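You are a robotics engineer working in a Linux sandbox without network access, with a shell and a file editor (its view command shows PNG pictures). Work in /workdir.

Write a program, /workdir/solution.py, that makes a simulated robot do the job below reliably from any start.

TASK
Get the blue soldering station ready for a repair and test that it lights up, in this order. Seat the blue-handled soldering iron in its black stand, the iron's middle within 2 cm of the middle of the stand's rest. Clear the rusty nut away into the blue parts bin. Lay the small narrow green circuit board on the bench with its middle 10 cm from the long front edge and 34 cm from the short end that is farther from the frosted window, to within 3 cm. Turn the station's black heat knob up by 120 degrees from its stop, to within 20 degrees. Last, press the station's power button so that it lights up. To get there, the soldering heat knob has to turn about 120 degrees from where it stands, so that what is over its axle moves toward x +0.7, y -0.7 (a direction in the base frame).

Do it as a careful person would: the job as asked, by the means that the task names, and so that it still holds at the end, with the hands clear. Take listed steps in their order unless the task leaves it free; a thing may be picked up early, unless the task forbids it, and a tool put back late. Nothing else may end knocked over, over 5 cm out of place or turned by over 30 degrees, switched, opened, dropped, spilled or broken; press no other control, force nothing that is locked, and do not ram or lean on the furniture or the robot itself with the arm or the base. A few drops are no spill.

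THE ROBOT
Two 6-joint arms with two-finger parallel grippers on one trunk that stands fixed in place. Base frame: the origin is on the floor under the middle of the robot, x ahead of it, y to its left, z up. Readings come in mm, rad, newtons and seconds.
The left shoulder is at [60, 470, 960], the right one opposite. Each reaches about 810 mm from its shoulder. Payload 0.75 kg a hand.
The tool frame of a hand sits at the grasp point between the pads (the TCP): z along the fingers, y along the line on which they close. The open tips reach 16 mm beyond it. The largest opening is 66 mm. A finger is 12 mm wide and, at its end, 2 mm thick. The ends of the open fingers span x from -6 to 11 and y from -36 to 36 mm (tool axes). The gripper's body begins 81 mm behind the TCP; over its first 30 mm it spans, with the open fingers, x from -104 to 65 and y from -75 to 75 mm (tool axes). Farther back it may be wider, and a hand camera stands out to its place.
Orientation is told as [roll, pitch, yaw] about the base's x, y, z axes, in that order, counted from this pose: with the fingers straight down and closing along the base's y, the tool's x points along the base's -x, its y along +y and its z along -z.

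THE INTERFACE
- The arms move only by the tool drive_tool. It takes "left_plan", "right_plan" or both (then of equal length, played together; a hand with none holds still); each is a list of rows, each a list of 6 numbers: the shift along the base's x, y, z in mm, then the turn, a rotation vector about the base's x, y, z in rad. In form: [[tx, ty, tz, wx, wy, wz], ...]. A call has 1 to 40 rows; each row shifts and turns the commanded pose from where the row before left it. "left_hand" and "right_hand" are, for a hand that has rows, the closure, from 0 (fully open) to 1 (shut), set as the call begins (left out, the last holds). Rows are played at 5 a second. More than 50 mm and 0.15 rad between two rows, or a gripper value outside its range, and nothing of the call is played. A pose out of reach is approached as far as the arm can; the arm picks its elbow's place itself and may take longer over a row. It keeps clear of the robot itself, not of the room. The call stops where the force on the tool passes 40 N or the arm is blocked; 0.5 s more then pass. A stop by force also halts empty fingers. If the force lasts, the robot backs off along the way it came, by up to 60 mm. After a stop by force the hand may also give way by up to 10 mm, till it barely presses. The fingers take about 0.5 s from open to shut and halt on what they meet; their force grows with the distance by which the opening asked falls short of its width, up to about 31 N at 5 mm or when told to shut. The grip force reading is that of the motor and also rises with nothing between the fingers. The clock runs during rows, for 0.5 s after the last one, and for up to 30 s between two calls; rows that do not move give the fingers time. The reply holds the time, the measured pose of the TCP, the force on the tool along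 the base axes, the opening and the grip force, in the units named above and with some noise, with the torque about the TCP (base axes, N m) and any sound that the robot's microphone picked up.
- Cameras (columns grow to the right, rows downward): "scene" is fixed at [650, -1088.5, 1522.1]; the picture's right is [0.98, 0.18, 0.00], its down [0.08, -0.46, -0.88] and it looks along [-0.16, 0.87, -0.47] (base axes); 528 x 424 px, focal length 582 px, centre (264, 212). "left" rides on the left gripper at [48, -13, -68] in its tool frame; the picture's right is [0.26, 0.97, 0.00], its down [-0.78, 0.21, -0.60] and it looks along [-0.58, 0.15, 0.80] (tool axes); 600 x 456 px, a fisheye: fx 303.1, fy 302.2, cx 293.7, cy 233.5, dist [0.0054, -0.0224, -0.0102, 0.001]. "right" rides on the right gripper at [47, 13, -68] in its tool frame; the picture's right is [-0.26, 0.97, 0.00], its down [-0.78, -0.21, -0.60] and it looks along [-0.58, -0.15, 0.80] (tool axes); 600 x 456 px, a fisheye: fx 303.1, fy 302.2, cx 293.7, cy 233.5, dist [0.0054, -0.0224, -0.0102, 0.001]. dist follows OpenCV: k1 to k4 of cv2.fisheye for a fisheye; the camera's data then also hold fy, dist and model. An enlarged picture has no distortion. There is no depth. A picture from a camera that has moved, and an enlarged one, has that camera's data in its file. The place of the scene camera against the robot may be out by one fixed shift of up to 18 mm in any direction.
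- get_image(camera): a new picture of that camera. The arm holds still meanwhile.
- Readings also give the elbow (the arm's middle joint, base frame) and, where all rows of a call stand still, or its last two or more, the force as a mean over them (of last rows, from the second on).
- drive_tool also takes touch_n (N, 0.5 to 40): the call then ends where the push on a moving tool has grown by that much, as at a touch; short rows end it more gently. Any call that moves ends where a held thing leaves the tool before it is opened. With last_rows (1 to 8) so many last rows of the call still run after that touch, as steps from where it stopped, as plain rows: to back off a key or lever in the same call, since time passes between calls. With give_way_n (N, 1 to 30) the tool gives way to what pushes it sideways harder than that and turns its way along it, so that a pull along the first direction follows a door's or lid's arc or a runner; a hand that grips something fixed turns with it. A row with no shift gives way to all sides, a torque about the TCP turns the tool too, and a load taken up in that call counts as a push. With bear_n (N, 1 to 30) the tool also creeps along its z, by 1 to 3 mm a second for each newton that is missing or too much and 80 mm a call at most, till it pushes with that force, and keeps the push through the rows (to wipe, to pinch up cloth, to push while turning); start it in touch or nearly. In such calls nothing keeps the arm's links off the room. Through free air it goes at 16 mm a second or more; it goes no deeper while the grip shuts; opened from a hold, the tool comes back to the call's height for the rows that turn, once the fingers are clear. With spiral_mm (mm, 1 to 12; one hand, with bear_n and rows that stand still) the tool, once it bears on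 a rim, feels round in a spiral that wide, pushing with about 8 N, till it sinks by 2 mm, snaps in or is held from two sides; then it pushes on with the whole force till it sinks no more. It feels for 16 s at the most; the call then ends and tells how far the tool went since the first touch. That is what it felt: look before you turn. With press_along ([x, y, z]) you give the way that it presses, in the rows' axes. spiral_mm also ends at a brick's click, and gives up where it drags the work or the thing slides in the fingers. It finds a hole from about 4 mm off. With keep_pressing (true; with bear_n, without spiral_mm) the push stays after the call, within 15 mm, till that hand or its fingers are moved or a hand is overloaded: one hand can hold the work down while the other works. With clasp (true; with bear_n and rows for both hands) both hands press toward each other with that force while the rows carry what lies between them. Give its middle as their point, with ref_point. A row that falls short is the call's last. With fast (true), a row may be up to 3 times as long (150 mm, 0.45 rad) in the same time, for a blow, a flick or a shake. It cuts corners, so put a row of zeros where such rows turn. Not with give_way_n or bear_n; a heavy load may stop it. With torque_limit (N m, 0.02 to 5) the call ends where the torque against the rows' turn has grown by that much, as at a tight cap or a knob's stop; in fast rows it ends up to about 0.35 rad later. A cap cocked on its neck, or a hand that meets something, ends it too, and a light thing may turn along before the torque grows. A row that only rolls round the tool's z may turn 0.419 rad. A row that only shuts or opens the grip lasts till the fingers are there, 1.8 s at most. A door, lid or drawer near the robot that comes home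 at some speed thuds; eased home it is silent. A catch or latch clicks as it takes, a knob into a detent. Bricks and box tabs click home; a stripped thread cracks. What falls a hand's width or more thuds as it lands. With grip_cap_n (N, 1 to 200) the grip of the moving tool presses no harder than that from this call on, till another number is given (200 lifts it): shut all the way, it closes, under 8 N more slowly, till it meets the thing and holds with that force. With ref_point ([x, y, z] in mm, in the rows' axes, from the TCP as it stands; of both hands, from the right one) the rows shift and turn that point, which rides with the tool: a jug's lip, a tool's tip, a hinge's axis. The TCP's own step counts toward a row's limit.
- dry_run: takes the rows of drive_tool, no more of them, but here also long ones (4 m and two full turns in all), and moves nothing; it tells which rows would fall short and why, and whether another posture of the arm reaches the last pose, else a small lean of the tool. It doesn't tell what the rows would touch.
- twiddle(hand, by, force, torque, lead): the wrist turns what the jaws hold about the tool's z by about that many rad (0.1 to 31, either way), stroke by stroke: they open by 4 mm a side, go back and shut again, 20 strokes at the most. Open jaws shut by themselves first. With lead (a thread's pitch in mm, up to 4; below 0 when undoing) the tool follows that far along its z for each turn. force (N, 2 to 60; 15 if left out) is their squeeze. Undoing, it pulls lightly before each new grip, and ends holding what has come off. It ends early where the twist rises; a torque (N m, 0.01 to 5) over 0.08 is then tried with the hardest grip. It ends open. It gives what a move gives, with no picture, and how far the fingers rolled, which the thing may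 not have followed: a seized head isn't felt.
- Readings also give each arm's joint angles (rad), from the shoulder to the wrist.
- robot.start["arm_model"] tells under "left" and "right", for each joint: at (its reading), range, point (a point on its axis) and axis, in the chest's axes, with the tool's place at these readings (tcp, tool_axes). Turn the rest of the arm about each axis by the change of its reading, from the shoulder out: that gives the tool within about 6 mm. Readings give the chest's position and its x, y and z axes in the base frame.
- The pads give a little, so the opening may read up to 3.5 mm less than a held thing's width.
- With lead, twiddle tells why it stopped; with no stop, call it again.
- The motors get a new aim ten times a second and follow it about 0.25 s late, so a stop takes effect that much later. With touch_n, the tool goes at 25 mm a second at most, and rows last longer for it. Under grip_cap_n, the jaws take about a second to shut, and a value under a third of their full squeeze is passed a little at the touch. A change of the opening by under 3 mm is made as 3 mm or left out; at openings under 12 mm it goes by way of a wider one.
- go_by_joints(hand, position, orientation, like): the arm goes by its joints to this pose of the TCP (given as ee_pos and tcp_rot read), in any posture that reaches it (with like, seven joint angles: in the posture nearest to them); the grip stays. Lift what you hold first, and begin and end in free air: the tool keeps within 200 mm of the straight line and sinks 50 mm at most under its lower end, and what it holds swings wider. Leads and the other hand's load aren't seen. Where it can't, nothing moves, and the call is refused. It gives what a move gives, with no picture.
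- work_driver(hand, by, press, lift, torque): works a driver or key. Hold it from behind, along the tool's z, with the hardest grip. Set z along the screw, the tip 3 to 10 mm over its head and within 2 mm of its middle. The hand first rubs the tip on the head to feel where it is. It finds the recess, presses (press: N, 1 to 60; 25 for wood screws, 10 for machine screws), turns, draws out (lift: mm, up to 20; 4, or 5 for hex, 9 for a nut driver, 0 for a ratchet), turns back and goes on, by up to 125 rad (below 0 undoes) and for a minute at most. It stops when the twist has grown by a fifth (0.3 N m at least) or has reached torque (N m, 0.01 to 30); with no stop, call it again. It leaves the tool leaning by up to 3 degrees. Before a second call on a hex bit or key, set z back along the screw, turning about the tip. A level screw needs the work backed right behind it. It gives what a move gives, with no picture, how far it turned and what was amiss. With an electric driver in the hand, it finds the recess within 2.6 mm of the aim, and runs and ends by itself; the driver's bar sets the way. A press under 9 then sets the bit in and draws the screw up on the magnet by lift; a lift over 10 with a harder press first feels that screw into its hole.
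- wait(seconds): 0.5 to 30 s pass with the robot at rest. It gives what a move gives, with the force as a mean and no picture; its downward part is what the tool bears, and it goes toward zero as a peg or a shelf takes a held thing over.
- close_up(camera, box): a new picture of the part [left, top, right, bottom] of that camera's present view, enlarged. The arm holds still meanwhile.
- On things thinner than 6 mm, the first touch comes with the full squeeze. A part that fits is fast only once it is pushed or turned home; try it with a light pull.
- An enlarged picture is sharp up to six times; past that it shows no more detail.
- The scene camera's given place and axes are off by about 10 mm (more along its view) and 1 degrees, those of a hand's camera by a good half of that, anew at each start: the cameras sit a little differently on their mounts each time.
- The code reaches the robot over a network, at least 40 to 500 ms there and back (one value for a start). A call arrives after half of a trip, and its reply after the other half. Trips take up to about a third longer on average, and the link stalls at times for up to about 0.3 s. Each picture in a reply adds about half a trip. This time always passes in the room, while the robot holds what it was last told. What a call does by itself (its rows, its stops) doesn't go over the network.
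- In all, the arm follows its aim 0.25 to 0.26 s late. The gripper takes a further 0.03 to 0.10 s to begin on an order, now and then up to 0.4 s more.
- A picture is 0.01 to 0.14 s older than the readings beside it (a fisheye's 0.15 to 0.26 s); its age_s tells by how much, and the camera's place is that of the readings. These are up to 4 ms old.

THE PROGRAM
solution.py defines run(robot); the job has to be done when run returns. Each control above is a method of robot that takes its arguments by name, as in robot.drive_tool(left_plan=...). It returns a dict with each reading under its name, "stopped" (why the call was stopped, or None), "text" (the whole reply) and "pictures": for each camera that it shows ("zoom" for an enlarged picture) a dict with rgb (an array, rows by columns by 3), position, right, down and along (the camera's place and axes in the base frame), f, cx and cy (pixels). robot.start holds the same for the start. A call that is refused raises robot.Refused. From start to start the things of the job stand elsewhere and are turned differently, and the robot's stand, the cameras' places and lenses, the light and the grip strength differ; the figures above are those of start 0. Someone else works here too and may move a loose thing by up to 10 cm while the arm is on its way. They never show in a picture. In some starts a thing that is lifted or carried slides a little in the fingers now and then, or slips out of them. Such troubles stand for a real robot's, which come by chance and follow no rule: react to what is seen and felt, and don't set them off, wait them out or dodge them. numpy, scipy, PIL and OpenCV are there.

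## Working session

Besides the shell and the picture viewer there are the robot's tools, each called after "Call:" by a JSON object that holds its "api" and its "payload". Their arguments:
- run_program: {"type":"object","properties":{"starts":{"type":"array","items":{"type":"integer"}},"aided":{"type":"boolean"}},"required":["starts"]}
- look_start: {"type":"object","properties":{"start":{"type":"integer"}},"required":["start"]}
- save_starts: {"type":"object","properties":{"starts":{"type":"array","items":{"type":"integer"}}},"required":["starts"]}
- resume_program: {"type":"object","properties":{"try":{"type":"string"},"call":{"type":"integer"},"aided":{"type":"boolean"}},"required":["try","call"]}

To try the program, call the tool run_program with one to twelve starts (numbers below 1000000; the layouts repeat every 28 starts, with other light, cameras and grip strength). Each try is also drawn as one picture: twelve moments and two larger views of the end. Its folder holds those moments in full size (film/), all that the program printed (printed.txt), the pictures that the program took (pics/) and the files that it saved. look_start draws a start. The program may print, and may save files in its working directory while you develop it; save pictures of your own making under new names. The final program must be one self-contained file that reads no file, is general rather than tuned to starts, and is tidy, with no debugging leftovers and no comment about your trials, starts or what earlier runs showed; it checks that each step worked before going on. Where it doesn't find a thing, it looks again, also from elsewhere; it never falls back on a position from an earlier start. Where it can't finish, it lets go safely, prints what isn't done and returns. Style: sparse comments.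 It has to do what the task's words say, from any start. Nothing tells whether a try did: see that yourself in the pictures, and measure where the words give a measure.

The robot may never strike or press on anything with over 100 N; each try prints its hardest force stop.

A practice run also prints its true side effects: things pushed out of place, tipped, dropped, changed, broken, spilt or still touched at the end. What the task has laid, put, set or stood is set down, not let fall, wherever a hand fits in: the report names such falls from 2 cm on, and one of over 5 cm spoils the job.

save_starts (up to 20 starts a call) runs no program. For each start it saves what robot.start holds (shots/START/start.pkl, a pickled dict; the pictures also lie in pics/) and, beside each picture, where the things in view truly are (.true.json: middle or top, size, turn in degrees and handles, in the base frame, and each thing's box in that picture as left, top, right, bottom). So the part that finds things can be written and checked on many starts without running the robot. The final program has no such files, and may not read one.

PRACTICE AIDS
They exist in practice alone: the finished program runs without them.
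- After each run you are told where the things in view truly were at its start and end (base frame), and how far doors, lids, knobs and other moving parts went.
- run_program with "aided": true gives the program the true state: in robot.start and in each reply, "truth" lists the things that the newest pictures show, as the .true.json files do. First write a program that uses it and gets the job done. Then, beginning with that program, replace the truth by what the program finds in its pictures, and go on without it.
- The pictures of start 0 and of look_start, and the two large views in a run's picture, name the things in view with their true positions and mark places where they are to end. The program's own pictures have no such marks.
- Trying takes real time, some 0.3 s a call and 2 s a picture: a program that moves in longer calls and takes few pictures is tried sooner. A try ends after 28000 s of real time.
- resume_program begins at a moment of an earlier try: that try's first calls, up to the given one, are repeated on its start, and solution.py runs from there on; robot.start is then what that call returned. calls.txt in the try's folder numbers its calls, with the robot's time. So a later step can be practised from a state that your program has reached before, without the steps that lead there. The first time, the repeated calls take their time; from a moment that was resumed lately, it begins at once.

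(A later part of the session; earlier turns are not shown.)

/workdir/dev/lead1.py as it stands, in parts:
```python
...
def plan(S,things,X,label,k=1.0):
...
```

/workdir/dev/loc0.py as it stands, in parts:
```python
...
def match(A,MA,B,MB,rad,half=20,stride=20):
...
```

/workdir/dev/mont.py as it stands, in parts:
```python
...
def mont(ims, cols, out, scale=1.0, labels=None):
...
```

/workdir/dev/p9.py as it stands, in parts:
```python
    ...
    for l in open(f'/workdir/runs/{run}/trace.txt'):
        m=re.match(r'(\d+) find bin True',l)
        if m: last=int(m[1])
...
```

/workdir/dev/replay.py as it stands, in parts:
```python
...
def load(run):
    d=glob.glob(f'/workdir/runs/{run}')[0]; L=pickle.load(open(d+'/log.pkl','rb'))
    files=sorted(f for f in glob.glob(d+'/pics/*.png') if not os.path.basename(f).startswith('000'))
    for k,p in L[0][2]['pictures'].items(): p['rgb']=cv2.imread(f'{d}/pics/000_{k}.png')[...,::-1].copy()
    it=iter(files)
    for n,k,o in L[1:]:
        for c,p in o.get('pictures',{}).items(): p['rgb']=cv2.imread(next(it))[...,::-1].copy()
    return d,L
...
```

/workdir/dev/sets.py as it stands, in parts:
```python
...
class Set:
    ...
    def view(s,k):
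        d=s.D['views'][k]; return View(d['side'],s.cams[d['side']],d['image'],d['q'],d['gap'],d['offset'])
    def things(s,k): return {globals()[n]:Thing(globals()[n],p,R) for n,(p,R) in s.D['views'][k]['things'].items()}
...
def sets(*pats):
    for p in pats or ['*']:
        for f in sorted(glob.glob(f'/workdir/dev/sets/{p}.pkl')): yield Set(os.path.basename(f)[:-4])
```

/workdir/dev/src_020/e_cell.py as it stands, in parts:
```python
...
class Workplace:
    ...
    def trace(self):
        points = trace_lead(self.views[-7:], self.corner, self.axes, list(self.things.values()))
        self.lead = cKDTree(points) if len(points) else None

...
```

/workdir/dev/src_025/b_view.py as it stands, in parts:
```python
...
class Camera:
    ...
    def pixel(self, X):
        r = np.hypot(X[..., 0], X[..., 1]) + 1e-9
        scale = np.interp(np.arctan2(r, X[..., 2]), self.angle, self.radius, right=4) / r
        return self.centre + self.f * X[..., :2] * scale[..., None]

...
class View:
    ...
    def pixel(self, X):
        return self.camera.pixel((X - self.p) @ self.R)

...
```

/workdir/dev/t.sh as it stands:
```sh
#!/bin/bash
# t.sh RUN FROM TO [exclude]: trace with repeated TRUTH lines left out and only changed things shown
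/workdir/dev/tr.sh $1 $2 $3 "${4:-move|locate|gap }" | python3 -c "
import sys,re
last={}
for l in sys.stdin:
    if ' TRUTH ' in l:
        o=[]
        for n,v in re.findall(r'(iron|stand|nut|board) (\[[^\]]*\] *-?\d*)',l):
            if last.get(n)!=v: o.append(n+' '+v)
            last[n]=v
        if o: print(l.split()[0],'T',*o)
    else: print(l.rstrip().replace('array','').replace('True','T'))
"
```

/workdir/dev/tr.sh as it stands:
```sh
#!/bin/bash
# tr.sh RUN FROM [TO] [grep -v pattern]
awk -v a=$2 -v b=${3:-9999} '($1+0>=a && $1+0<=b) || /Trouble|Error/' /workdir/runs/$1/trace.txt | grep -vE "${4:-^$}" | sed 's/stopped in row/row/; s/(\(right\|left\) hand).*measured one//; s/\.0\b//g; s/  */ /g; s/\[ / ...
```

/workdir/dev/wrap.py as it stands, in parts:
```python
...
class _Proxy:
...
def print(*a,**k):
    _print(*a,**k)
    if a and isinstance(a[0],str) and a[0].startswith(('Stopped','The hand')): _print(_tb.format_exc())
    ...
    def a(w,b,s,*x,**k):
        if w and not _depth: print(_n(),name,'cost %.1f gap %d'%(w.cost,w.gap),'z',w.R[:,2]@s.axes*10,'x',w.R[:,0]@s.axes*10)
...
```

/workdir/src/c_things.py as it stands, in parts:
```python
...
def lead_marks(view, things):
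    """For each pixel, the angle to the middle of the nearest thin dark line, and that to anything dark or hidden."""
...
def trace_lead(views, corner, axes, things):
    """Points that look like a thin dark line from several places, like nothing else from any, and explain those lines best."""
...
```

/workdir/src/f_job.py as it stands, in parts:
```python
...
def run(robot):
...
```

View /workdir/dev/a.png

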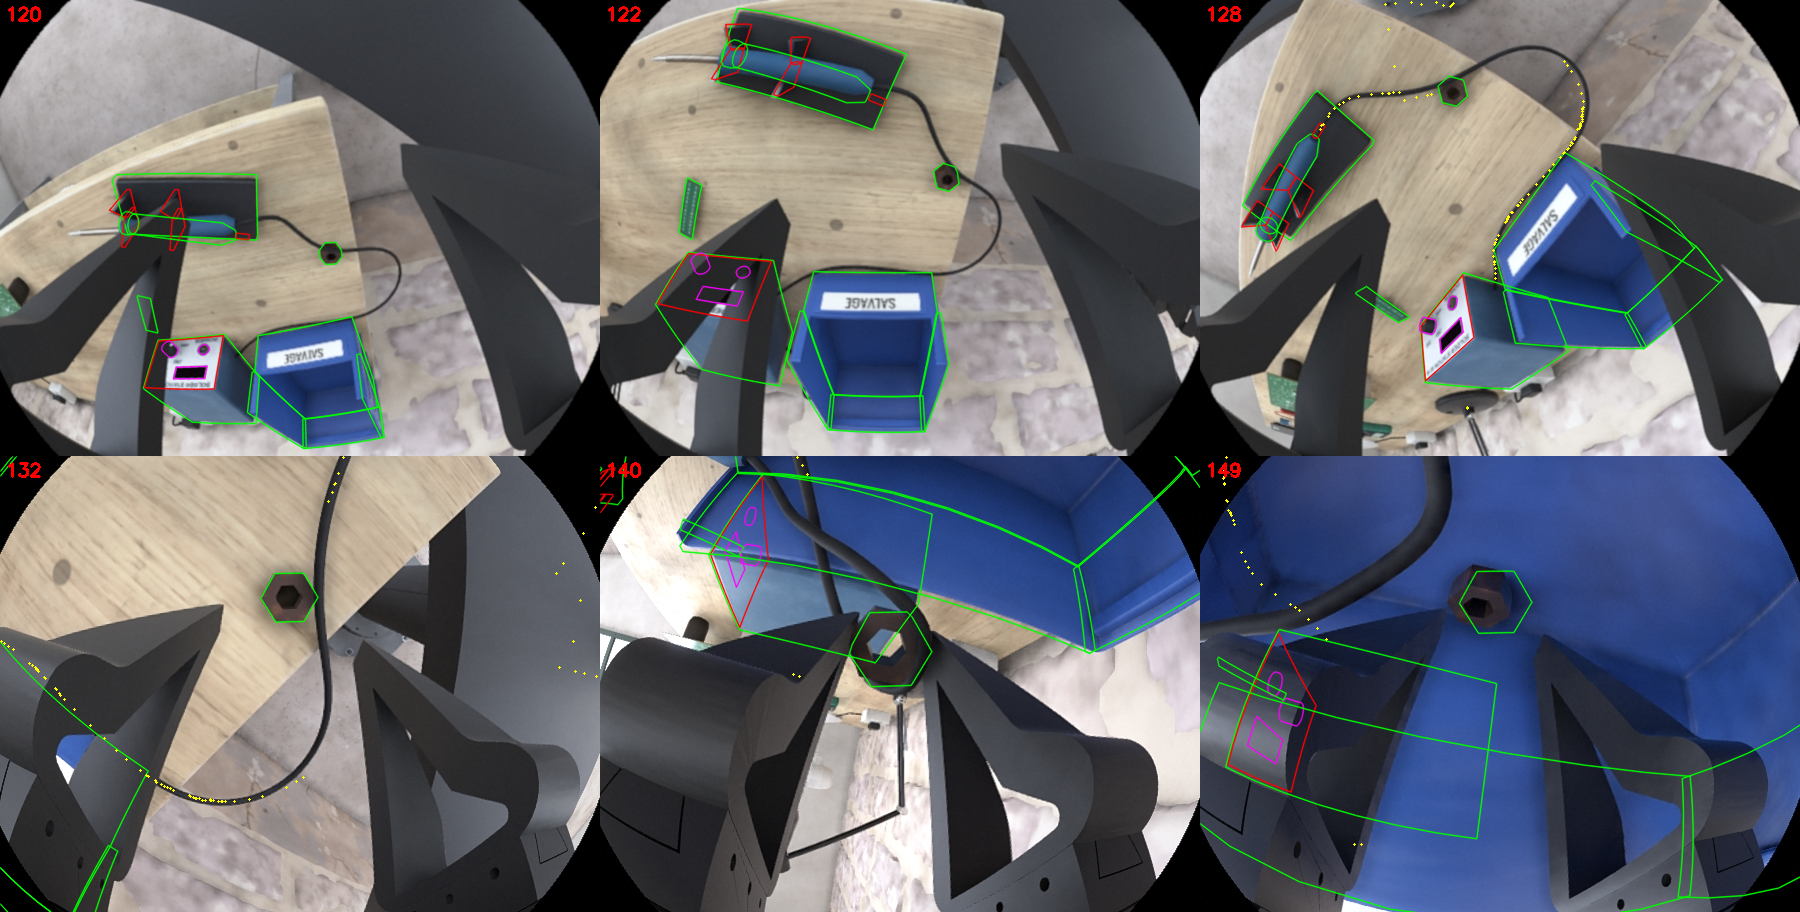

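```bash
cd /workdir; grep -n "^def \|^class " src/c_things.py; sed -n '/^def bridges/,$p' src/c_things.py; sed -n '/^def colours/,/^class Thing/p' src/c_things.py; cat dev/sets.py dev/collect.py
```

```text
5:def colours(view):
16:def box(x, y, z):
20:def rod(sections, n=12):
26:def mirrored(corners):
30:class Shape:
80:class Thing:
92:def evidence(view, scores):
96:class Cutout:
124:def fit(guess, views, moves=None, first_step=8.0):
159:def settled(iron, views):
165:def streak(view, iron):
177:def reverse(thing, views):
181:def headed(iron, views):
186:def fit_raised(old, stand, views):
200:def plan_grid(cell, height):
205:def search(shape, views, allowed, height, tries=3):
235:def find_bench(views, station):
258:def hidden_by(thing, eye, X):
266:def distance_to(thing, X, solids=None):
276:def outline(view, things):
286:def without(view, things):
293:def lead_marks(view, things):
305:def thinned(X):
311:def bridges(X):
326:def joined(X):
335:def skirting(X, nut):
342:def trace_lead(views, corner, axes, things):
def bridges(X):
    """Curves between the strands' ends that face each other; the lead does not show where it touches a dark thing."""
    ends, curves = [], [X[:0]]
    for point, near in zip(X, cKDTree(X).query_ball_point(X, 18)):
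        rays = [unit(point - other) for other in X[near] if np.linalg.norm(point - other) > 7]
        if rays and np.linalg.norm(np.mean(rays, 0)) > 0.9 and all(np.linalg.norm(point - end) > 2 for end, _ in ends):
            ends.append((point, unit(np.mean(rays, 0))))
    t = np.linspace(0, 1, 13)[:, None]
    for (a, from_a), (b, from_b) in itertools.combinations(ends, 2):
        length = np.linalg.norm(b - a)
        if length < 60 and min(from_a @ (b - a), from_b @ (a - b)) > 0.6 * length:
            curves.append(a + t * t * (3 - 2 * t) * (b - a) + length * t * (1 - t) * ((1 - t) * from_a + t * from_b))
    return np.concatenate(curves)


def joined(X):
    """The points that form long strands, with the short gaps between them filled."""
    links = minimum_spanning_tree(cKDTree(X).sparse_distance_matrix(cKDTree(X), 46)).tocoo()
    label = connected_components(links, directed=False)[1]
    long = np.isin(label, [k for k in np.unique(label) if np.linalg.norm(np.ptp(X[label == k], axis=0)) > 45])
    gaps = long[links.row] & (links.data > 8)
    return np.concatenate([X[long], bridges(X[long]), *np.linspace(X[links.row[gaps]], X[links.col[gaps]], 9)[1:-1]])


def skirting(X, nut):
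    """The lead's points, with those that would lie in the nut moved out beside it."""
    outward = (X - nut.p) * [1, 1, 0]
    distance = np.linalg.norm(outward, axis=1, keepdims=True) + 1e-9
    return X + outward / distance * np.maximum(0, 13 - distance) * (X[:, 2:] < TOP + 25)


def trace_lead(views, corner, axes, things):
    """Points that look like a thin dark line from several places, like nothing else from any, and explain those lines best."""
    grid = np.stack(np.meshgrid(np.arange(-60, 420, 4.0), np.arange(-80, 420, 4.0), np.arange(2, 150, 4.0)), -1)
    X = (corner + grid.reshape(-1, 3) @ axes.T).astype(np.float32)
    marks = [lead_marks(view, things) for view in views]
    for view, (_, blocked) in zip(views, marks):
        X = X[view.sample(blocked * view.wood, X) * np.linalg.norm(X - view.p, axis=1) < 3.5]
    X = X[np.min([distance_to(thing, X) for thing in things], 0) > 2]
    hits, sight, denied = [], np.zeros(X.shape), False
    for view, (line, blocked) in zip(views, marks):
        reach = np.linalg.norm(X - view.p, axis=1)
        hits.append(np.maximum(0, 1 - ((1 - view.sample(1 - line, X)) * reach / 4.5) ** 2))
        denied |= ~np.any([hidden_by(thing, view.p, X) for thing in things], 0) & (view.sample(blocked, X) * reach > 3.5)
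        sight += hits[-1][:, None] * (X - view.p) / reach[:, None]
    votes = np.sum(hits, 0)
    keep = ~denied & (votes > 1.4) & (np.linalg.norm(sight, axis=1) < 0.985 * votes)
    X, votes, wins = X[keep], votes[keep], 0
    for view, hit in zip(views, np.array(hits)[:, keep] > 0.3):
        best = np.zeros(view.seen.shape, np.float32)
        np.maximum.at(best, tuple(np.rint(view.pixel(X[hit])).astype(int).T[::-1]), votes[hit])
        wins += hit & (votes > view.sample(cv2.dilate(best, np.ones((7, 7))), X) - 0.35)
    return joined(thinned(X[wins >= 2])) if np.any(wins >= 2) else X[:0]
def colours(view):
    red, blue, light = view.red, view.blue, view.light
    bluish = (blue - red > np.where(light < -1, 0.75, 0.52)) & (blue > 0.22) & (light > -2)
    grey = (np.abs(red + 0.1) < 0.2) & (np.abs(blue - 0.18) < 0.27) & ~view.wood & ~bluish
    brown = (red > 0.08) & (blue < 0.2) & (light < -0.55) & (light > -2)
    ground = cv2.morphologyEx(light, cv2.MORPH_OPEN, np.ones((9, 9)))
    return {"glint": grey & (light > ground + 0.4) & (ground < -0.8), "wood": view.wood, "green": (red < -0.3) & (blue < 0.12), "brown": brown,
            "steel": bluish & (blue < 0.26 - 0.7 * red), "navy": bluish & (blue >= 0.26 - 0.7 * red),
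            "dark": (grey & (light < -0.6) | (light <= -2)) & ~brown, "pale": grey & (light >= -0.6)}


def box(x, y, z):
    return np.array(list(itertools.product(x, y, z)), float)


def rod(sections, n=12):
    """A round body along x, from (x, radius) pairs."""
    angles = np.arange(n) * 2 * np.pi / n
    return np.array([(x, r * np.cos(a), r * np.sin(a)) for x, r in sections for a in angles])


def mirrored(corners):
    return [np.array(corners, float) * [1, s, 1] for s in (-1, 1)]


class Shape:
    """Convex parts, each with a score for every colour that may show where it appears."""

    def __init__(self, height, footprint, turns, solids, *layers, sides=1, detail=160, kind=None):
        self.kind = kind or self
        self.height, self.footprint, self.turns, self.sides, self.detail = height, np.array(footprint, float), turns, sides, detail
        self.solids = np.array(solids, float)
        self.scores = [scores for scores, _ in layers]
        self.parts = [(k + 1, part) for k, (_, parts) in enumerate(layers) for part in parts]
        self.corners = np.concatenate([part for _, part in self.parts])
        self.middle = np.array([self.footprint[:2].mean(), 0, 0])
        self.radius = np.linalg.norm(self.corners - self.middle, axis=1).max()
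        self.bounds = self.corners.min(0), self.corners.max(0)


FOREIGN = {"wood": -1, "pale": -1, "green": -1, "brown": -1, "steel": -1, "navy": -1}
V_PLATES = [[(x + t, y, z) for t in (-2, 2) for y, z in ((0, -22), (22, -22), (22, 17), (0, -4))] for x in (-29, 26)]

IRON = Shape(11, (-101, 15, 10), 2, [[(-101, -11, -11), (15, 11, 11)], [(15, -4, -4), (103, 4, 4)]],
             ({**FOREIGN, "steel": 1, "navy": 0, "pale": -0.3},
              [rod([(-101, 5), (-89, 10), (5, 10)]), rod([(5, 10), (11, 11.5), (15, 11.5)])]),
             ({"dark": 1.5, "wood": -1, "steel": -1}, [rod([(-114, 2.5), (-103, 2.5)], 6)]))
STAND = Shape(31, (-46, 104, 35), 2,
              [[(-46, -35, -31), (104, 35, -21)], [(-31, -22, -21), (-27, 22, 18)], [(24, -22, -21), (28, 22, 18)]],
              ({**FOREIGN, "dark": 1, "glint": -2, "steel": 0, "brown": 0}, [box((-46, 104), (-35, 35), (-31, -21))]),
              ({**FOREIGN, "dark": 1, "glint": 8, "wood": -2.5, "pale": -0.3, "steel": 0, "brown": 0}, [half for plate in V_PLATES for half in mirrored(plate)]))
NUT = Shape(6, (-11, 11, 11), 1, [[(-11, -11, -6), (11, 11, 6)]],
            ({**FOREIGN, "brown": 1, "dark": 0.2}, [rod([(-6, 12), (6, 12)], 6)[:, [1, 2, 0]]]), sides=6)
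BOARD = Shape(3.5, (-42, 42, 10), 1, [[(-42.5, -10, -3.5), (42.5, 10, 3.5)]],
              ({**FOREIGN, "green": 1, "pale": 0.3}, [box((-42.5, 42.5), (-10, 10), (1.5, 3.5))]), sides=2)
# How these two may lie after a fall.
NUT_ON_EDGE = Shape(10.5, (-11, 11, 6), 1, [[(-12, -6, -10.5), (12, 6, 10.5)]],
                    ({**FOREIGN, "brown": 1, "dark": 0.5, "pale": 0}, [NUT.corners @ rx(np.pi / 2)]), sides=2, kind=NUT)
BOARD_UPTURNED = Shape(3.5, BOARD.footprint, 1, BOARD.solids,
                       ({**FOREIGN, "brown": 1, "dark": 0.4, "pale": 0}, [box((-42.5, 42.5), (-10, 10), (-3, 0))]), sides=2, kind=BOARD)
BIN = Shape(62, (-117, 117, 75), 2,
            [[(-117, -75, -62), (117, 75, -59)], [(-117, -75, -62), (117, -68, 63)], [(-117, 68, -62), (117, 75, 63)],
             [(-117, -75, -62), (-110, 75, 63)], [(110, -75, -62), (117, 75, 63)]],
            ({**FOREIGN, "navy": 1, "steel": 0.2, "pale": -0.15, "dark": 0.2},
             [box((-113, 113), (-71, 71), (-62, 0)), box((-116, -112), (-75, 75), (0, 63)),
              *mirrored([(x, y, z) for y in (70, 75) for x, z in ((-113, 0), (113, 0), (116, 63), (-116, 63))])]))
DISPLAY = (-10.3, 44.7), (29, 49.6)
CONTROLS = [rod([(-15.5, 10.5), (0, 10.5)], 24) + [0, -26, 0], rod([(-3, 8.3), (0, 8.3)], 24) + [0, 34, 0], box((0, 0), *DISPLAY)]
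STATION = Shape(26, (0, 150, 65), 4, [[(0, -65, -26), (150, 65, 69)], [(-15, -37, -11), (0, -15, 11)]],
                ({**FOREIGN, "steel": 1, "navy": 0, "pale": -0.3}, [box((0, 150), (-65, 65), (-26, 69))]),
                ({**FOREIGN, "pale": 1, "dark": -0.3, "steel": -0.3}, [box((0, 0), (-63, 63), (-24, 67))]),
                ({"dark": 2, "pale": -2, "wood": -2}, CONTROLS))
PANEL = Shape(26, (0, 0, 65), 1, STATION.solids, ({"dark": 1, "brown": 1, "glint": 1, "pale": -1, "wood": -1}, CONTROLS), detail=480)


class Thing:
import sys,glob,pickle,os,copy; sys.path.insert(0,'/workdir/dev')
import numpy as np,cv2,mont
exec(''.join(open(f).read() for f in sorted(glob.glob('/workdir/src/*.py'))))
exec('def overlay'+open('/workdir/dev/prep.py').read().split('def overlay')[1])
np.set_printoptions(precision=1,suppress=True,linewidth=200)
class Set:
    def __init__(s,run):
        s.run=run; s.D=pickle.load(open(f'/workdir/dev/sets/{run}.pkl','rb')); s.corner,s.axes=s.D['corner'],s.D['axes']; s.cams={}
        for side,d in s.D['cams'].items():
            c=Camera.__new__(Camera); vars(c).update(d); s.cams[side]=c
        s.keys=sorted(s.D['views'])
    def view(s,k):
        d=s.D['views'][k]; return View(d['side'],s.cams[d['side']],d['image'],d['q'],d['gap'],d['offset'])
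    def things(s,k): return {globals()[n]:Thing(globals()[n],p,R) for n,(p,R) in s.D['views'][k]['things'].items()}
    def truth(s,k,name):
        return next((t for t in s.D['views'][k]['truth'] or [] if t['name']==name),None)
def sets(*pats):
    for p in pats or ['*']:
        for f in sorted(glob.glob(f'/workdir/dev/sets/{p}.pkl')): yield Set(os.path.basename(f)[:-4])
"""collect.py RUN... : stores light copies of the views of runs, with the believed things and the truth, in dev/sets/RUN.pkl"""
import sys,os,pickle,glob; sys.path.insert(0,'/workdir/dev')
import numpy as np
from replay import replay
def one(run):
    out=f'/workdir/dev/sets/{run}.pkl'
    if os.path.exists(out): return
    try: N,job,views,snaps,L=replay(run)
    except Exception as e: print(run,'failed',repr(e)); return
    names={v:k for k,v in N.items() if isinstance(v,N['Shape'])}
    D=dict(corner=job.corner,axes=job.axes,cams={a.side:dict(vars(a.camera)) for a in (job.left,job.right)},views={})
    for k,v in views.items():
        th=snaps[max(k,min(i for i in snaps if len(snaps[i][0])>1))][0] if k in snaps else {}
        D['views'][k]=dict(side=v.side,image=v.image,q=v.q,gap=v.gap,offset=v.offset,things={names[s]:(t.p,t.R) for s,t in th.items()},truth=L[k][2].get('truth'))
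    pickle.dump(D,open(out,'wb')); print(run,len(views))
if __name__=='__main__':
    os.makedirs('/workdir/dev/sets',exist_ok=True)
    runs=[os.path.basename(d) for a in sys.argv[1:] for d in glob.glob('/workdir/runs/'+a)]
    for r in runs: one(r)
```

```bash
cd /workdir; sed -n '/^def outline/,/^def bridges/p' src/c_things.py; python3 dev/collect.py 027_start115 | tail -1; cat > dev/p13.py <<'EOF'
exec(open('/workdir/dev/sets.py').read())
exec('def plan'+open('/workdir/dev/lead1.py').read().split('def plan')[1].split('if __name__')[0])
S=Set(sys.argv[1]); k=int(sys.argv[2])
kk=[x for x in S.keys if x<=k][-6:]; V=[S.view(x) for x in kk]; T=S.things(kk[-1])
X=trace_lead(V,S.corner,S.axes,list(T.values()))
ims=[]
for v in V:
    line,blocked=lead_marks(v,list(T.values()))
    im=np.ascontiguousarray(v.image[...,::-1]).copy()
    im[blocked*200>3.5]=(im[blocked*200>3.5]*0.5+np.array([0,60,0])).astype(np.uint8)
    im[line*200<1.0]=(0,0,255)
    for p in v.pixel(X[::2]): cv2.circle(im,tuple(map(int,p)),1,(0,255,255),-1)
    ims.append(im)
mont.mont(ims,3,'/workdir/dev/a.png',1.0,kk)
EOF
python3 dev/p13.py 027_start115 128
```

```text
def outline(view, things):
    mask = np.zeros(view.seen.shape, np.uint8)
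    for thing in things:
        for _, part in thing.shape.parts:
            px = view.pixel(thing.world(wire(part)))
            if np.abs(px).max() < 1200:
                cv2.fillConvexPoly(mask, cv2.convexHull(px.astype(np.int32)), 1)
    return mask > 0


def without(view, things):
    """The view with these things blanked out."""
    view = copy.copy(view)
    view.seen = view.seen & ~(morph(outline(view, things), cv2.MORPH_DILATE, 13) & ~view.wood)
    return view


def lead_marks(view, things):
    """For each pixel, the angle to the middle of the nearest thin dark line, and that to anything dark or hidden."""
    bright = np.where(view.seen, view.light + np.maximum(view.blue, 0), -3).astype(np.float32)
    around = cv2.morphologyEx(bright, cv2.MORPH_CLOSE, cv2.getStructuringElement(cv2.MORPH_ELLIPSE, (21, 21)))
    thin = (bright < around - 0.4) & (bright < -0.45) & (view.light < -0.78)
    black = [Thing(PANEL, t.p, t.R) if t.shape is STATION else t for t in things if t.shape.kind in (STAND, NUT, STATION)]
    thin &= view.seen & ~view.colours["green"] & ~view.colours["brown"] & ~morph(outline(view, black), cv2.MORPH_DILATE, 5)
    depth = blur(cv2.distanceTransform(thin.astype(np.uint8), cv2.DIST_L2, 3), 0.8)
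    middle = thin & (depth > cv2.dilate(depth, np.ones((5, 5))) - 0.6)
    return [cv2.distanceTransform((~mask).astype(np.uint8), cv2.DIST_L2, 3) / view.camera.f[0] for mask in (middle, thin | (bright < -0.7))]


def thinned(X):
    for _ in range(2):
        X = np.array([X[near].mean(0) for near in cKDTree(X).query_ball_point(X, 10)])
    return X


def bridges(X):
027_start115 107
```

View /workdir/dev/a.png

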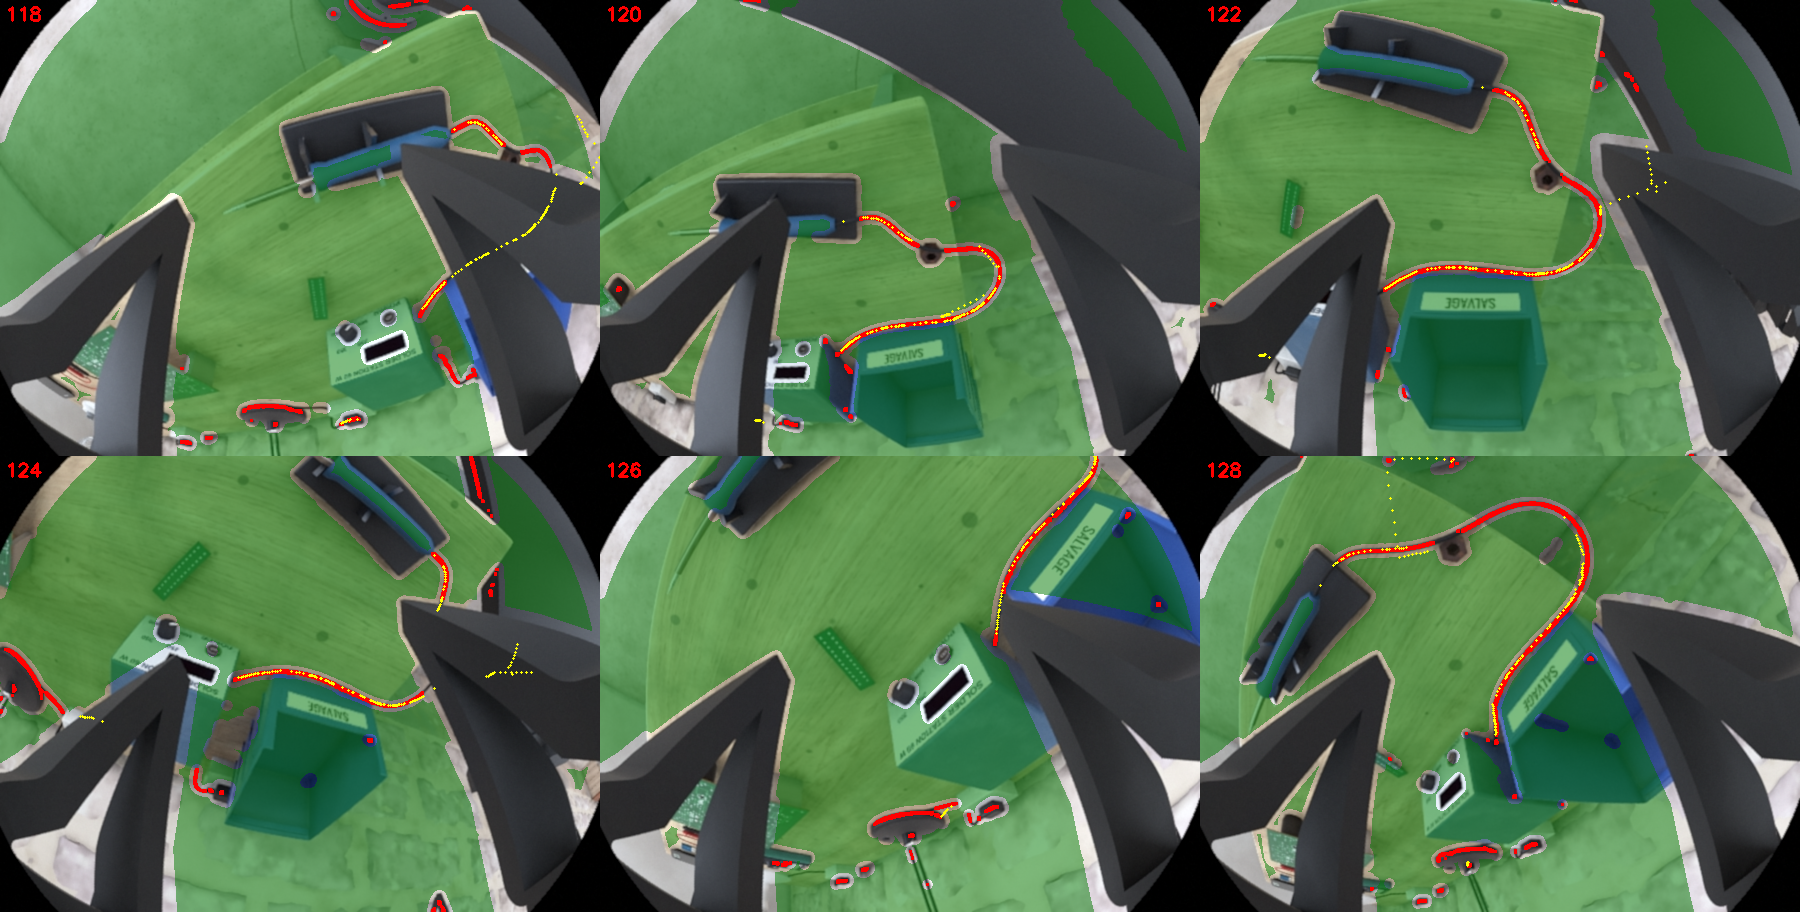

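```bash
cd /workdir; cp -r src dev/src_027; cat dev/ed.py; python3 - <<'EOF'
import sys; sys.path.insert(0,'/workdir/dev')
p='/workdir/src/c_things.py'; s=open(p).read()
old='''    grid = np.stack(np.meshgrid(np.arange(-60, 420, 4.0), np.arange(-80, 420, 4.0), np.arange(2, 150, 4.0)), -1)
    X = (corner + grid.reshape(-1, 3) @ axes.T).astype(np.float32)
'''
new='''    grid = np.stack(np.meshgrid(np.arange(-80, 420, 4.0), np.arange(-80, 420, 4.0), np.arange(-38, 150, 4.0)), -1)
    X = (corner + grid[(grid[..., 2] > 0) | (grid[..., :2].min(-1) < 0)] @ axes.T).astype(np.float32)
'''
assert old in s
open(p,'w').write(s.replace(old,new))
EOF
cat >> dev/p13.py <<'EOF'
B=(X-S.corner)@S.axes
print(B[(B[:,0]<50)].round()[::4].tolist())
EOF
python3 dev/p13.py 027_start115 128
```

```text
def sub(f,a,b,n=1):
    f='/workdir/src/'+f if '/' not in f else f
    s=open(f).read(); assert s.count(a)>=1,(f,a); open(f,'w').write(s.replace(a,b,n))
def between(f,a,b,new):
    f='/workdir/src/'+f if '/' not in f else f
    s=open(f).read(); i=s.index(a); j=s.index(b,i+1) if b else len(s); open(f,'w').write(s[:i]+new+s[j:])
[[49.0, 111.0, 25.0], [48.0, 112.0, 24.0], [44.0, 119.0, 22.0], [43.0, 121.0, 22.0], [4.0, 159.0, 6.0], [-1.0, 161.0, 4.0], [3.0, 159.0, 6.0], [-5.0, 164.0, 2.0], [-10.0, 168.0, -1.0], [-16.0, 173.0, -6.0], [-14.0, 171.0, -5.0], [-21.0, 176.0, -9.0], [-25.0, 180.0, -12.0], [-32.0, 186.0, -15.0], [-29.0, 184.0, -13.0], [-35.0, 189.0, -16.0], [-37.0, 192.0, -17.0], [-41.0, 195.0, -18.0], [-44.0, 200.0, -19.0], [-47.0, 206.0, -20.0], [-48.0, 208.0, -21.0], [-51.0, 214.0, -21.0], [-53.0, 221.0, -21.0], [-54.0, 229.0, -20.0], [-54.0, 235.0, -19.0], [-54.0, 238.0, -19.0], [-49.0, 254.0, -15.0], [-48.0, 256.0, -15.0], [-45.0, 260.0, -14.0], [-44.0, 263.0, -13.0], [-44.0, 264.0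, -14.0], [-40.0, 266.0, -11.0], [-41.0, 266.0, -11.0], [-12.0, 278.0, 2.0], [36.0, 275.0, 13.0], [-17.0, 279.0, -2.0], [7.0, 280.0, 6.0], [31.0, 275.0, 13.0], [46.0, 276.0, 11.0], [-16.0, 280.0, -3.0], [-7.0, 281.0, 1.0], [-25.0, 282.0, -10.0], [-12.0, 281.0, -1.0], [5.0, 281.0, 5.0], [-9.0, 285.0, -4.0], [37.0, 131.0, 19.0], [25.0, 144.0, 14.0], [10.0, 155.0, 9.0], [39.0, 128.0, 20.0], [26.0, 142.0, 16.0], [12.0, 154.0, 10.0], [41.0, 125.0, 21.0], [30.0, 139.0, 16.0], [17.0, 150.0, 11.0], [43.0, 122.0, 22.0], [32.0, 136.0, 17.0], [19.0, 149.0, 13.0], [4.0, 159.0, 6.0], [35.0, 133.0, 18.0], [21.0, 147.0, 13.0], [5.0, 158.0, 7.0], [37.0, 131.0, 18.0], [26.0, 143.0, 14.0], [13.0, 153.0, 10.0], [40.0, 128.0, 19.0], [28.0, 141.0, 15.0], [15.0, 152.0, 11.0], [42.0, 124.0, 20.0], [31.0, 139.0, 16.0], [16.0, 151.0, 11.0], [1.0, 161.0, 5.0], [-53.0, 242.0, -19.0], [-32.0, 274.0, -9.0], [14.0, 278.0, 10.0], [-51.0, 247.0, -17.0], [-27.0, 281.0, -11.0]]
```

View /workdir/dev/a.png

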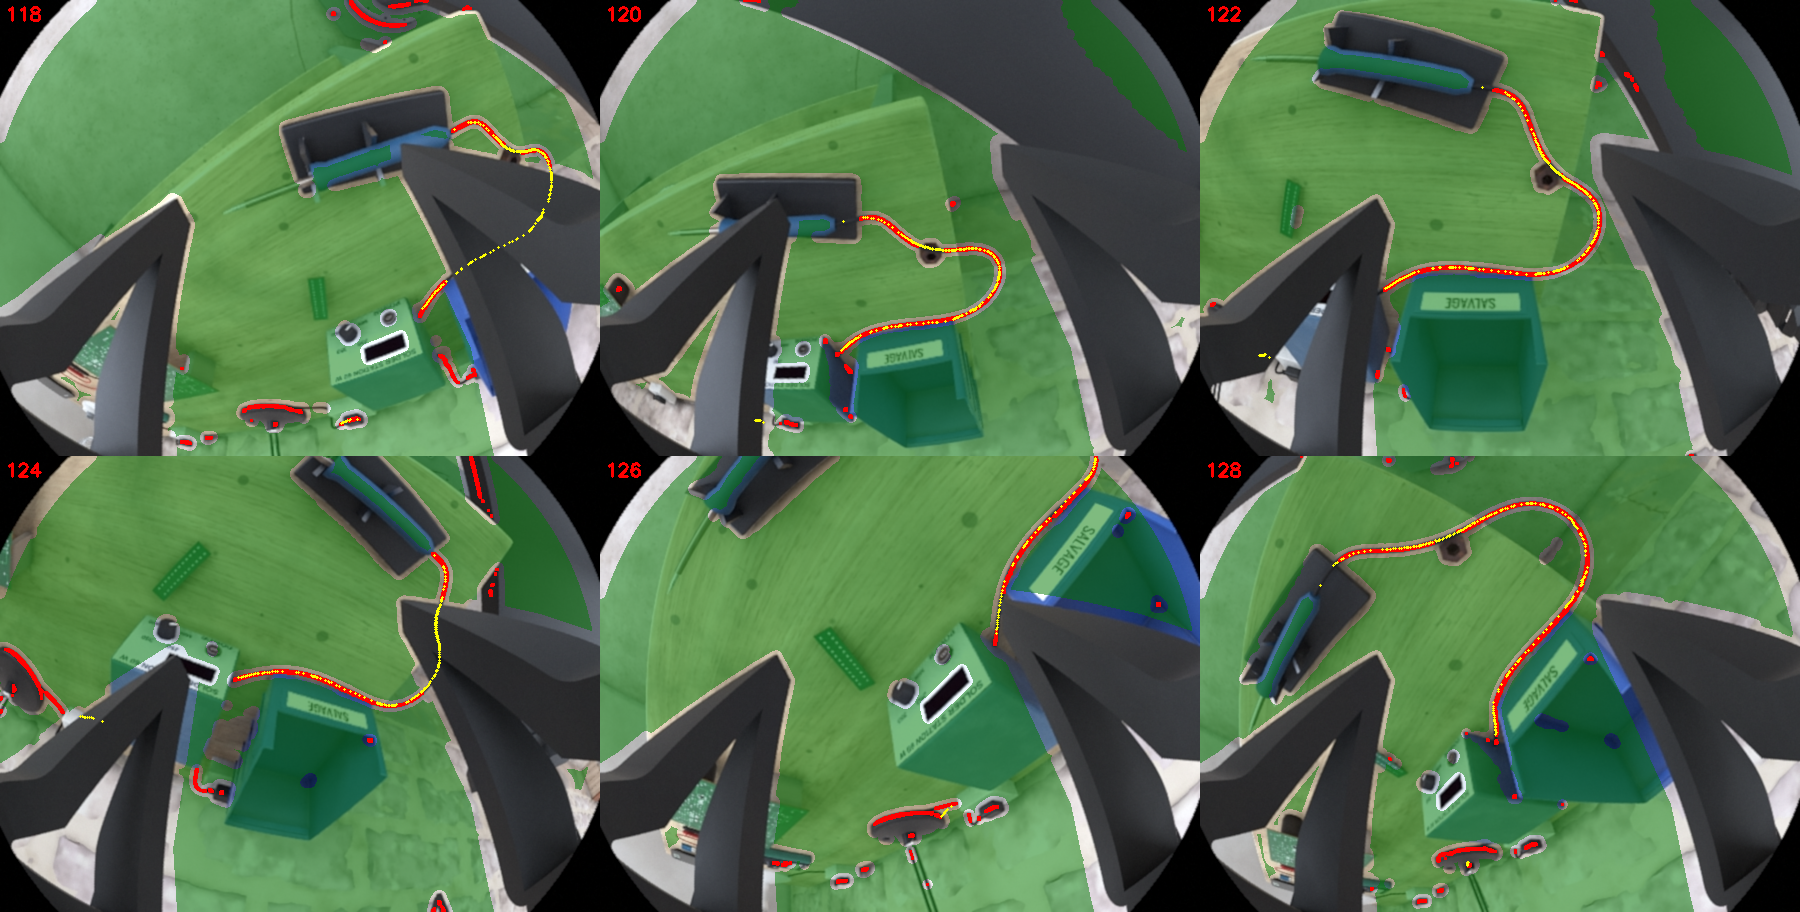

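```bash
cd /workdir; ls dev/sets | wc -l; ls dev/sets | tr '\n' ' '; sed -n '/^def plan/,/^if __name__/p' dev/lead1.py; cat > dev/p14.py <<'EOF'
exec(open('/workdir/dev/sets.py').read())
exec('def plan'+open('/workdir/dev/lead1.py').read().split('def plan')[1].split('if __name__')[0])
import re
new_trace=trace_lead
exec('def trace_lead'+open('/workdir/dev/src_027/c_things.py').read().split('def trace_lead')[1]); old_trace=trace_lead
ims=[]
for S in sets(*sys.argv[2:]):
    ks=[int(m[1]) for l in open(f'/workdir/runs/{S.run}/trace.txt') if (m:=re.match(r'(\d+) find bin True',l))][1:]
    ks=[k for k in ks if k in S.keys]
    for k in ks[1:4:2]:
        kk=[x for x in S.keys if x<=k][-6:]; V=[S.view(x) for x in kk]; T=S.things(kk[-1])
        A,Bn=(f(V,S.corner,S.axes,list(T.values())) for f in (old_trace,new_trace))
        on=lambda X:((X-S.corner)@S.axes)[:,:2].min(1)>0
        gain=(cKDTree(A).query(Bn)[0]>8); lost=(cKDTree(Bn).query(A)[0]>8)
        print(S.run,k,len(A),len(Bn),'gain on',(gain&on(Bn)).sum(),'off',(gain&~on(Bn)).sum(),'lost on',(lost&on(A)).sum(),flush=True)
        if (gain&on(Bn)).sum()+(lost&on(A)).sum()>4:
            ims+=[plan(S,T,X,f"{S.run.replace('start','')} {k} {n}")[0:430,0:] for n,X in (('old',A),('new',Bn))]
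if ims: mont.mont(ims[:24],6,f'/workdir/dev/{sys.argv[1]}.png',0.6)
EOF
(python3 dev/p14.py a '024*' > /tmp/a.txt 2>&1 & python3 dev/p14.py b '025*' '026*' '023*' > /tmp/b.txt 2>&1; wait); cat /tmp/a.txt /tmp/b.txt
```

```text
69
013_start11.pkl 013_start26.pkl 013_start4.pkl 014_start0.pkl 014_start11.pkl 014_start4.pkl 017_start0.pkl 017_start10.pkl 017_start11.pkl 017_start15.pkl 017_start17.pkl 017_start2.pkl 017_start20.pkl 017_start21.pkl 017_start27.pkl 017_start3.pkl 017_start8.pkl 018_start16.pkl 018_start24.pkl 018_start6.pkl 019_start1.pkl 019_start13.pkl 019_start23.pkl 019_start25.pkl 019_start26.pkl 019_start4.pkl 019_start5.pkl 019_start9.pkl 020_start11.pkl 020_start13.pkl 020_start16.pkl 020_start17.pkl 020_start18.pkl 020_start21.pkl 020_start23.pkl 020_start26.pkl 020_start4.pkl 020_start5.pkl 020_start6.pkl 020_start9.pkl 021_start11.pkl 021_start13.pkl 021_start16.pkl 021_start17.pkl 021_start18.pkl 021_start21.pkl 021_start23.pkl 021_start24.pkl 021_start4.pkl 021_start5.pkl 021_start6.pkl 021_start9.pkl 022_start12.pkl 022_start17.pkl 022_start3.pkl 023_start21.pkl 023_start22.pkl 023_start24.pkl 023_start5.pkl 023_start9.pkl 024_start33.pkl 024_start37.pkl 024_start61.pkl 024_start65.pkl 024_start9.pkl 025_start87.pkl 026_start62.pkl 026_start68.pkl 027_start115.pkl def plan(S,things,X,label,k=1.0):
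    im=np.full((int(456),int(520),3),235,np.uint8)
    f=lambda P:(((np.atleast_2d(P)-S.corner)@S.axes)[:,:2]*[k,-k]+[90*k,390*k]).astype(np.int32)
    cv2.polylines(im,[f(S.corner+np.array([[0,500,0],[0,0,0],[600,0,0]])@S.axes.T)],False,(0,0,0),1)
    for t in things.values():
        for _,part in t.shape.parts: cv2.polylines(im,[cv2.convexHull(f(t.world(part)))],True,(0,120,0),1)
    if len(X):
        X=X[np.argsort(X[:,2])]
        col=cv2.applyColorMap(np.clip((X[:,2]-TOP)*255/150,0,255).astype(np.uint8)[:,None],cv2.COLORMAP_JET)[:,0]
        for p,c in zip(f(X),col): cv2.circle(im,tuple(map(int,p)),2,tuple(map(int,c)),-1)
    cv2.putText(im,label,(5,40),0,0.6,(0,0,0),1); return im
if __name__=='__main__':
024_start33 54 469 469 gain on 0 off 0 lost on 0
024_start33 108 949 949 gain on 0 off 0 lost on 0
024_start37 59 396 396 gain on 0 off 0 lost on 0
024_start37 130 614 687 gain on 0 off 0 lost on 0
024_start61 54 510 510 gain on 0 off 0 lost on 0
024_start61 122 702 702 gain on 0 off 0 lost on 0
024_start65 59 369 369 gain on 0 off 0 lost on 0
024_start65 117 537 537 gain on 0 off 0 lost on 0
024_start9 59 425 425 gain on 0 off 0 lost on 0
024_start9 112 447 447 gain on 0 off 0 lost on 0
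025_start87 64 641 641 gain on 0 off 0 lost on 0
025_start87 128 443 626 gain on 0 off 223 lost on 0
026_start62 59 526 526 gain on 0 off 0 lost on 0
026_start62 106 460 460 gain on 0 off 0 lost on 0
026_start68 65 239 239 gain on 0 off 0 lost on 0
026_start68 127 192 192 gain on 0 off 0 lost on 0
023_start21 55 353 353 gain on 0 off 0 lost on 0
023_start21 111 361 363 gain on 0 off 0 lost on 0
023_start22 60 312 312 gain on 0 off 0 lost on 0
023_start22 116 482 482 gain on 0 off 0 lost on 0
023_start24 58 357 357 gain on 0 off 0 lost on 0
023_start24 114 381 561 gain on 0 off 179 lost on 0
023_start5 64 856 856 gain on 0 off 0 lost on 0
023_start5 113 668 711 gain on 0 off 0 lost on 0
023_start9 58 361 361 gain on 0 off 0 lost on 0
023_start9 111 789 789 gain on 0 off 0 lost on 0
```

```bash
cd /workdir; cat > dev/knobmove.py <<'EOF'
import sys,glob,pickle,re,numpy as np
for d in sorted(glob.glob('/workdir/runs/'+sys.argv[1])):
    L=pickle.load(open(d+'/log.pkl','rb')); out=d.split('/')[-1]
    marks=[(int(m[1]),m[2]) for l in open(d+'/trace.txt') if (m:=re.match(r'(\d+) ##### (make_room|seat_iron|bin_nut|lay_board|turn_knob|switch_on)',l))]
    for name in ('soldering heat knob','salvage bin','iron stand'):
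        last=None;first=None
        for i,(n,k,o) in enumerate(L):
            for t in o.get('truth') or []:
                if t['name']==name:
                    p=np.array(t.get('centre') or t.get('top'))
                    if last is not None and np.linalg.norm(p-last)>4: out+=f" {name[-5:]}@{i}({[m for j,m in marks if j<=i][-1][:4]}){(p-last)[:2].astype(int).tolist()}"
                    last=p
    print(out)
EOF
python3 dev/knobmove.py '027*'; dev/t.sh 027_start146 50 135 'locate' | cut -c1-150 | grep -v "find\|move R [0-9][0-9] at" | head -90
```

```text
027_start104 e bin@116(seat)[7, 15] stand@40(make)[-25, -20] stand@125(seat)[-3, -4]
027_start108 stand@74(seat)[4, -2]
027_start115
027_start118 e bin@66(seat)[-5, 6]
027_start146  knob@100(seat)[3, -12] e bin@66(seat)[-8, 7] stand@96(seat)[-4, 3]
027_start77 stand@40(make)[-16, -27] stand@98(seat)[4, 3]
027_start79
027_start82
027_start83 stand@115(seat)[0, 8]
027_start90 e bin@66(seat)[-7, 8]
027_start95 stand@40(make)[-2, -16]
027_start96 stand@70(seat)[10, -8] stand@158(seat)[-3, -3]
51 T iron [663,-183,911] -46 stand [349,-145,931] -46 nut [354,-6,906] -114 board [630,-265,903] 45
59 iron_offset [199.8 -245.5 -20 ] strayed 1 ('q 0.78','dir',([0.3,-10 ,0 ]))
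59 ##### seat_iron
59 iron_way cost 13.7 gap 35 z [-0 4.2 -9.1] x [10 0.1 -0 ]
60 gap 35 -> 34.8 0.1
63 move R 4 at [650 -188 939] err [0.8 0.5 1.1] F [-31 -14 -6] gap 34.8
64 move R 4 at [655 -183 923] err [0.5 0.1 1.6] F [-27 -12 -2] gap 34.8
65 gap 0 -> 17.8 33.2
65 seat_way cost 0.3 gap 36 z [-0.8 1 -9.9] x [-0.2 -9.9 -1 ]
67 T iron [351,-144,983] -135
67 load iron was [7.4 0 12.1] now [7.4 0 12.1] turn [0 0 0] q 0.00 KEPT
67 ##### hunt stand
69 T iron [401,-239,1064] -124
69 load iron was [7.4 0 12.1] now [7.4 0 12.1] turn [0 0 0] q 0.00 KEPT
69 seat_way cost 0.3 gap 36 z [-0.8 1.1 -9.9] x [-0.4 -9.9 -1 ]
71 T iron [349,-146,981] -137
71 load iron was [7.4 0 12.1] now [7.4 0 12.1] turn [0 0 0] q 0.00 KEPT
72 move R 4 at [354 -144 968] err [0.3 -0.7 -0.8] F [2 2 5] gap 17.8
74 move R 6 calls 2 at [355 -142 951] err [0.9 0.9 4.1] F [4 5 19] gap 17.8
75 move R 7 at [347 -149 950] err [1.2 1.2 2.8] F [13 12 2] gap 17.8
76 gap 36 -> 35.9 0.1
77 move R 6 at [348 -155 995] err [1.7 0.6 0.2] F [-0 0 -9] gap 35.9
77 ##### scan
78 gap 66 -> 65.9 0
80 T iron [357,-145,947] -123
90 iron_offset [7.8 -4.1 14.1] strayed 1 ('q 0.86','dir',([-9.3,-2.3,3 ]))
90 iron_way cost 22.2 gap 50 z [4.2 0.2 -9.1] x [2.9 -9.5 1.1]
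91 gap 50 -> 49.7 0.1
94 move R 4 at [354 -131 967] err [0.5 1.7 1 ] F [6 12 -0] gap 49.7
95 move R 4 at [361 -136 949] err [1.6 1.1 -0.4] F [1 2 6] gap 49.7
96 gap 0 -> 18.4 33.5
96 ##### free_lead
97 seat_way cost 2.6 gap 36 z [1.1 3 -9.5] x [-0.2 -9.5 -3.1]
99 T iron [348,-149,987] -139 stand [345,-142,931] -46
99 load iron was [8.2 0 3.6] now [4.7 0 4.7] turn [0 -8 -0] q 0.69
99 ##### hunt stand
101 T iron [405,-235,1078] -127
101 load iron was [4.7 0 4.7] now [4.7 0 4.7] turn [0 0 0] q 0.69 KEPT
101 seat_way cost 1.7 gap 36 z [1.1 1.7 -9.8] x [-0.4 -9.8 -1.7]
103 T iron [342,-143,987] -140
103 load iron was [4.7 0 4.7] now [4.7 0 4.7] turn [0 0 0] q 0.69 KEPT
104 move R 3 at [347 -139 960] err [0.7 0.5 -1.6] F [1 2 6] gap 18.1
105 move R 6 at [347 -139 940] err [0.9 0.7 -0.2] F [-1 -1 5] gap 18.1
106 move R 7 at [339 -146 940] err [0.9 1.4 -0.2] F [12 15 0] gap 18.1
107 gap 36 -> 35.9 0
108 move R 6 at [330 -148 983] err [-0.2 0.1 -0.9] F [2 -0 -9] gap 35.9
108 ##### scan
109 gap 66 -> 65.9 0
111 T iron [337,-152,940] -136 stand [344,-142,931] -46
121 iron_offset [-10.5 -3.1 8.4] strayed 6 ('q 0.87','dir',([-10 ,-0.2,-0.7]))
121 ##### uncover_board
121 ##### bin_nut
121 nut_way cost 0.6 gap 46 z [0 0 -10] x [7.8 -6.2 0 ]
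121 nut_way cost 0 gap 46 z [0 0 -10] x [7.8 -6.2 0 ]
121 nut_way cost 0.6 gap 46 z [0 0 -10] x [7.8 -6.2 0 ]
122 gap 46 -> 45.9 0.1
124 move L 37 at [355 -4 963] err [0.4 -2 4.5] F [4 -4 6] gap 45.9
126 move L 4 at [354 -3 933] err [-0.7 0.1 0.9] F [19 -28 3] gap 45.9
127 move L 4 at [355 -3 916] err [0.5 -0.4 2.1] F [4 -8 11] gap 46.2
128 gap 0 -> 22.7 33.2
128 snared False near 73 gate 0
129 move L 6 at [356 -4 960] err [0.9 -0.5 -1.3] F [-16 26 -8] gap 22.7
129 bin_way cost 5 gap 32 z [4.2 1.3 -9 ] x [-9.1 1.4 -4 ]
131 move L 50 calls 2 at [587 87 1071] err [0.5 0.1 -4.4] F [-7 5 -2] gap 22.7
132 T nut [590,85,1061] 88
132 load nut was [3.7 -0 10.2] now [3.7 -0 10.2] turn [0 0 0] q 0.00 KEPT
132 stays T
133 move L 4 at [586 87 1036] err [-0.5 0.7 -2.1] F [6 -4 8] gap 22.7
135 move L 5 calls 2 at [586 87 996] err [-0.4 0.4 2.9] F [-2 0 -10] gap 22.7
```

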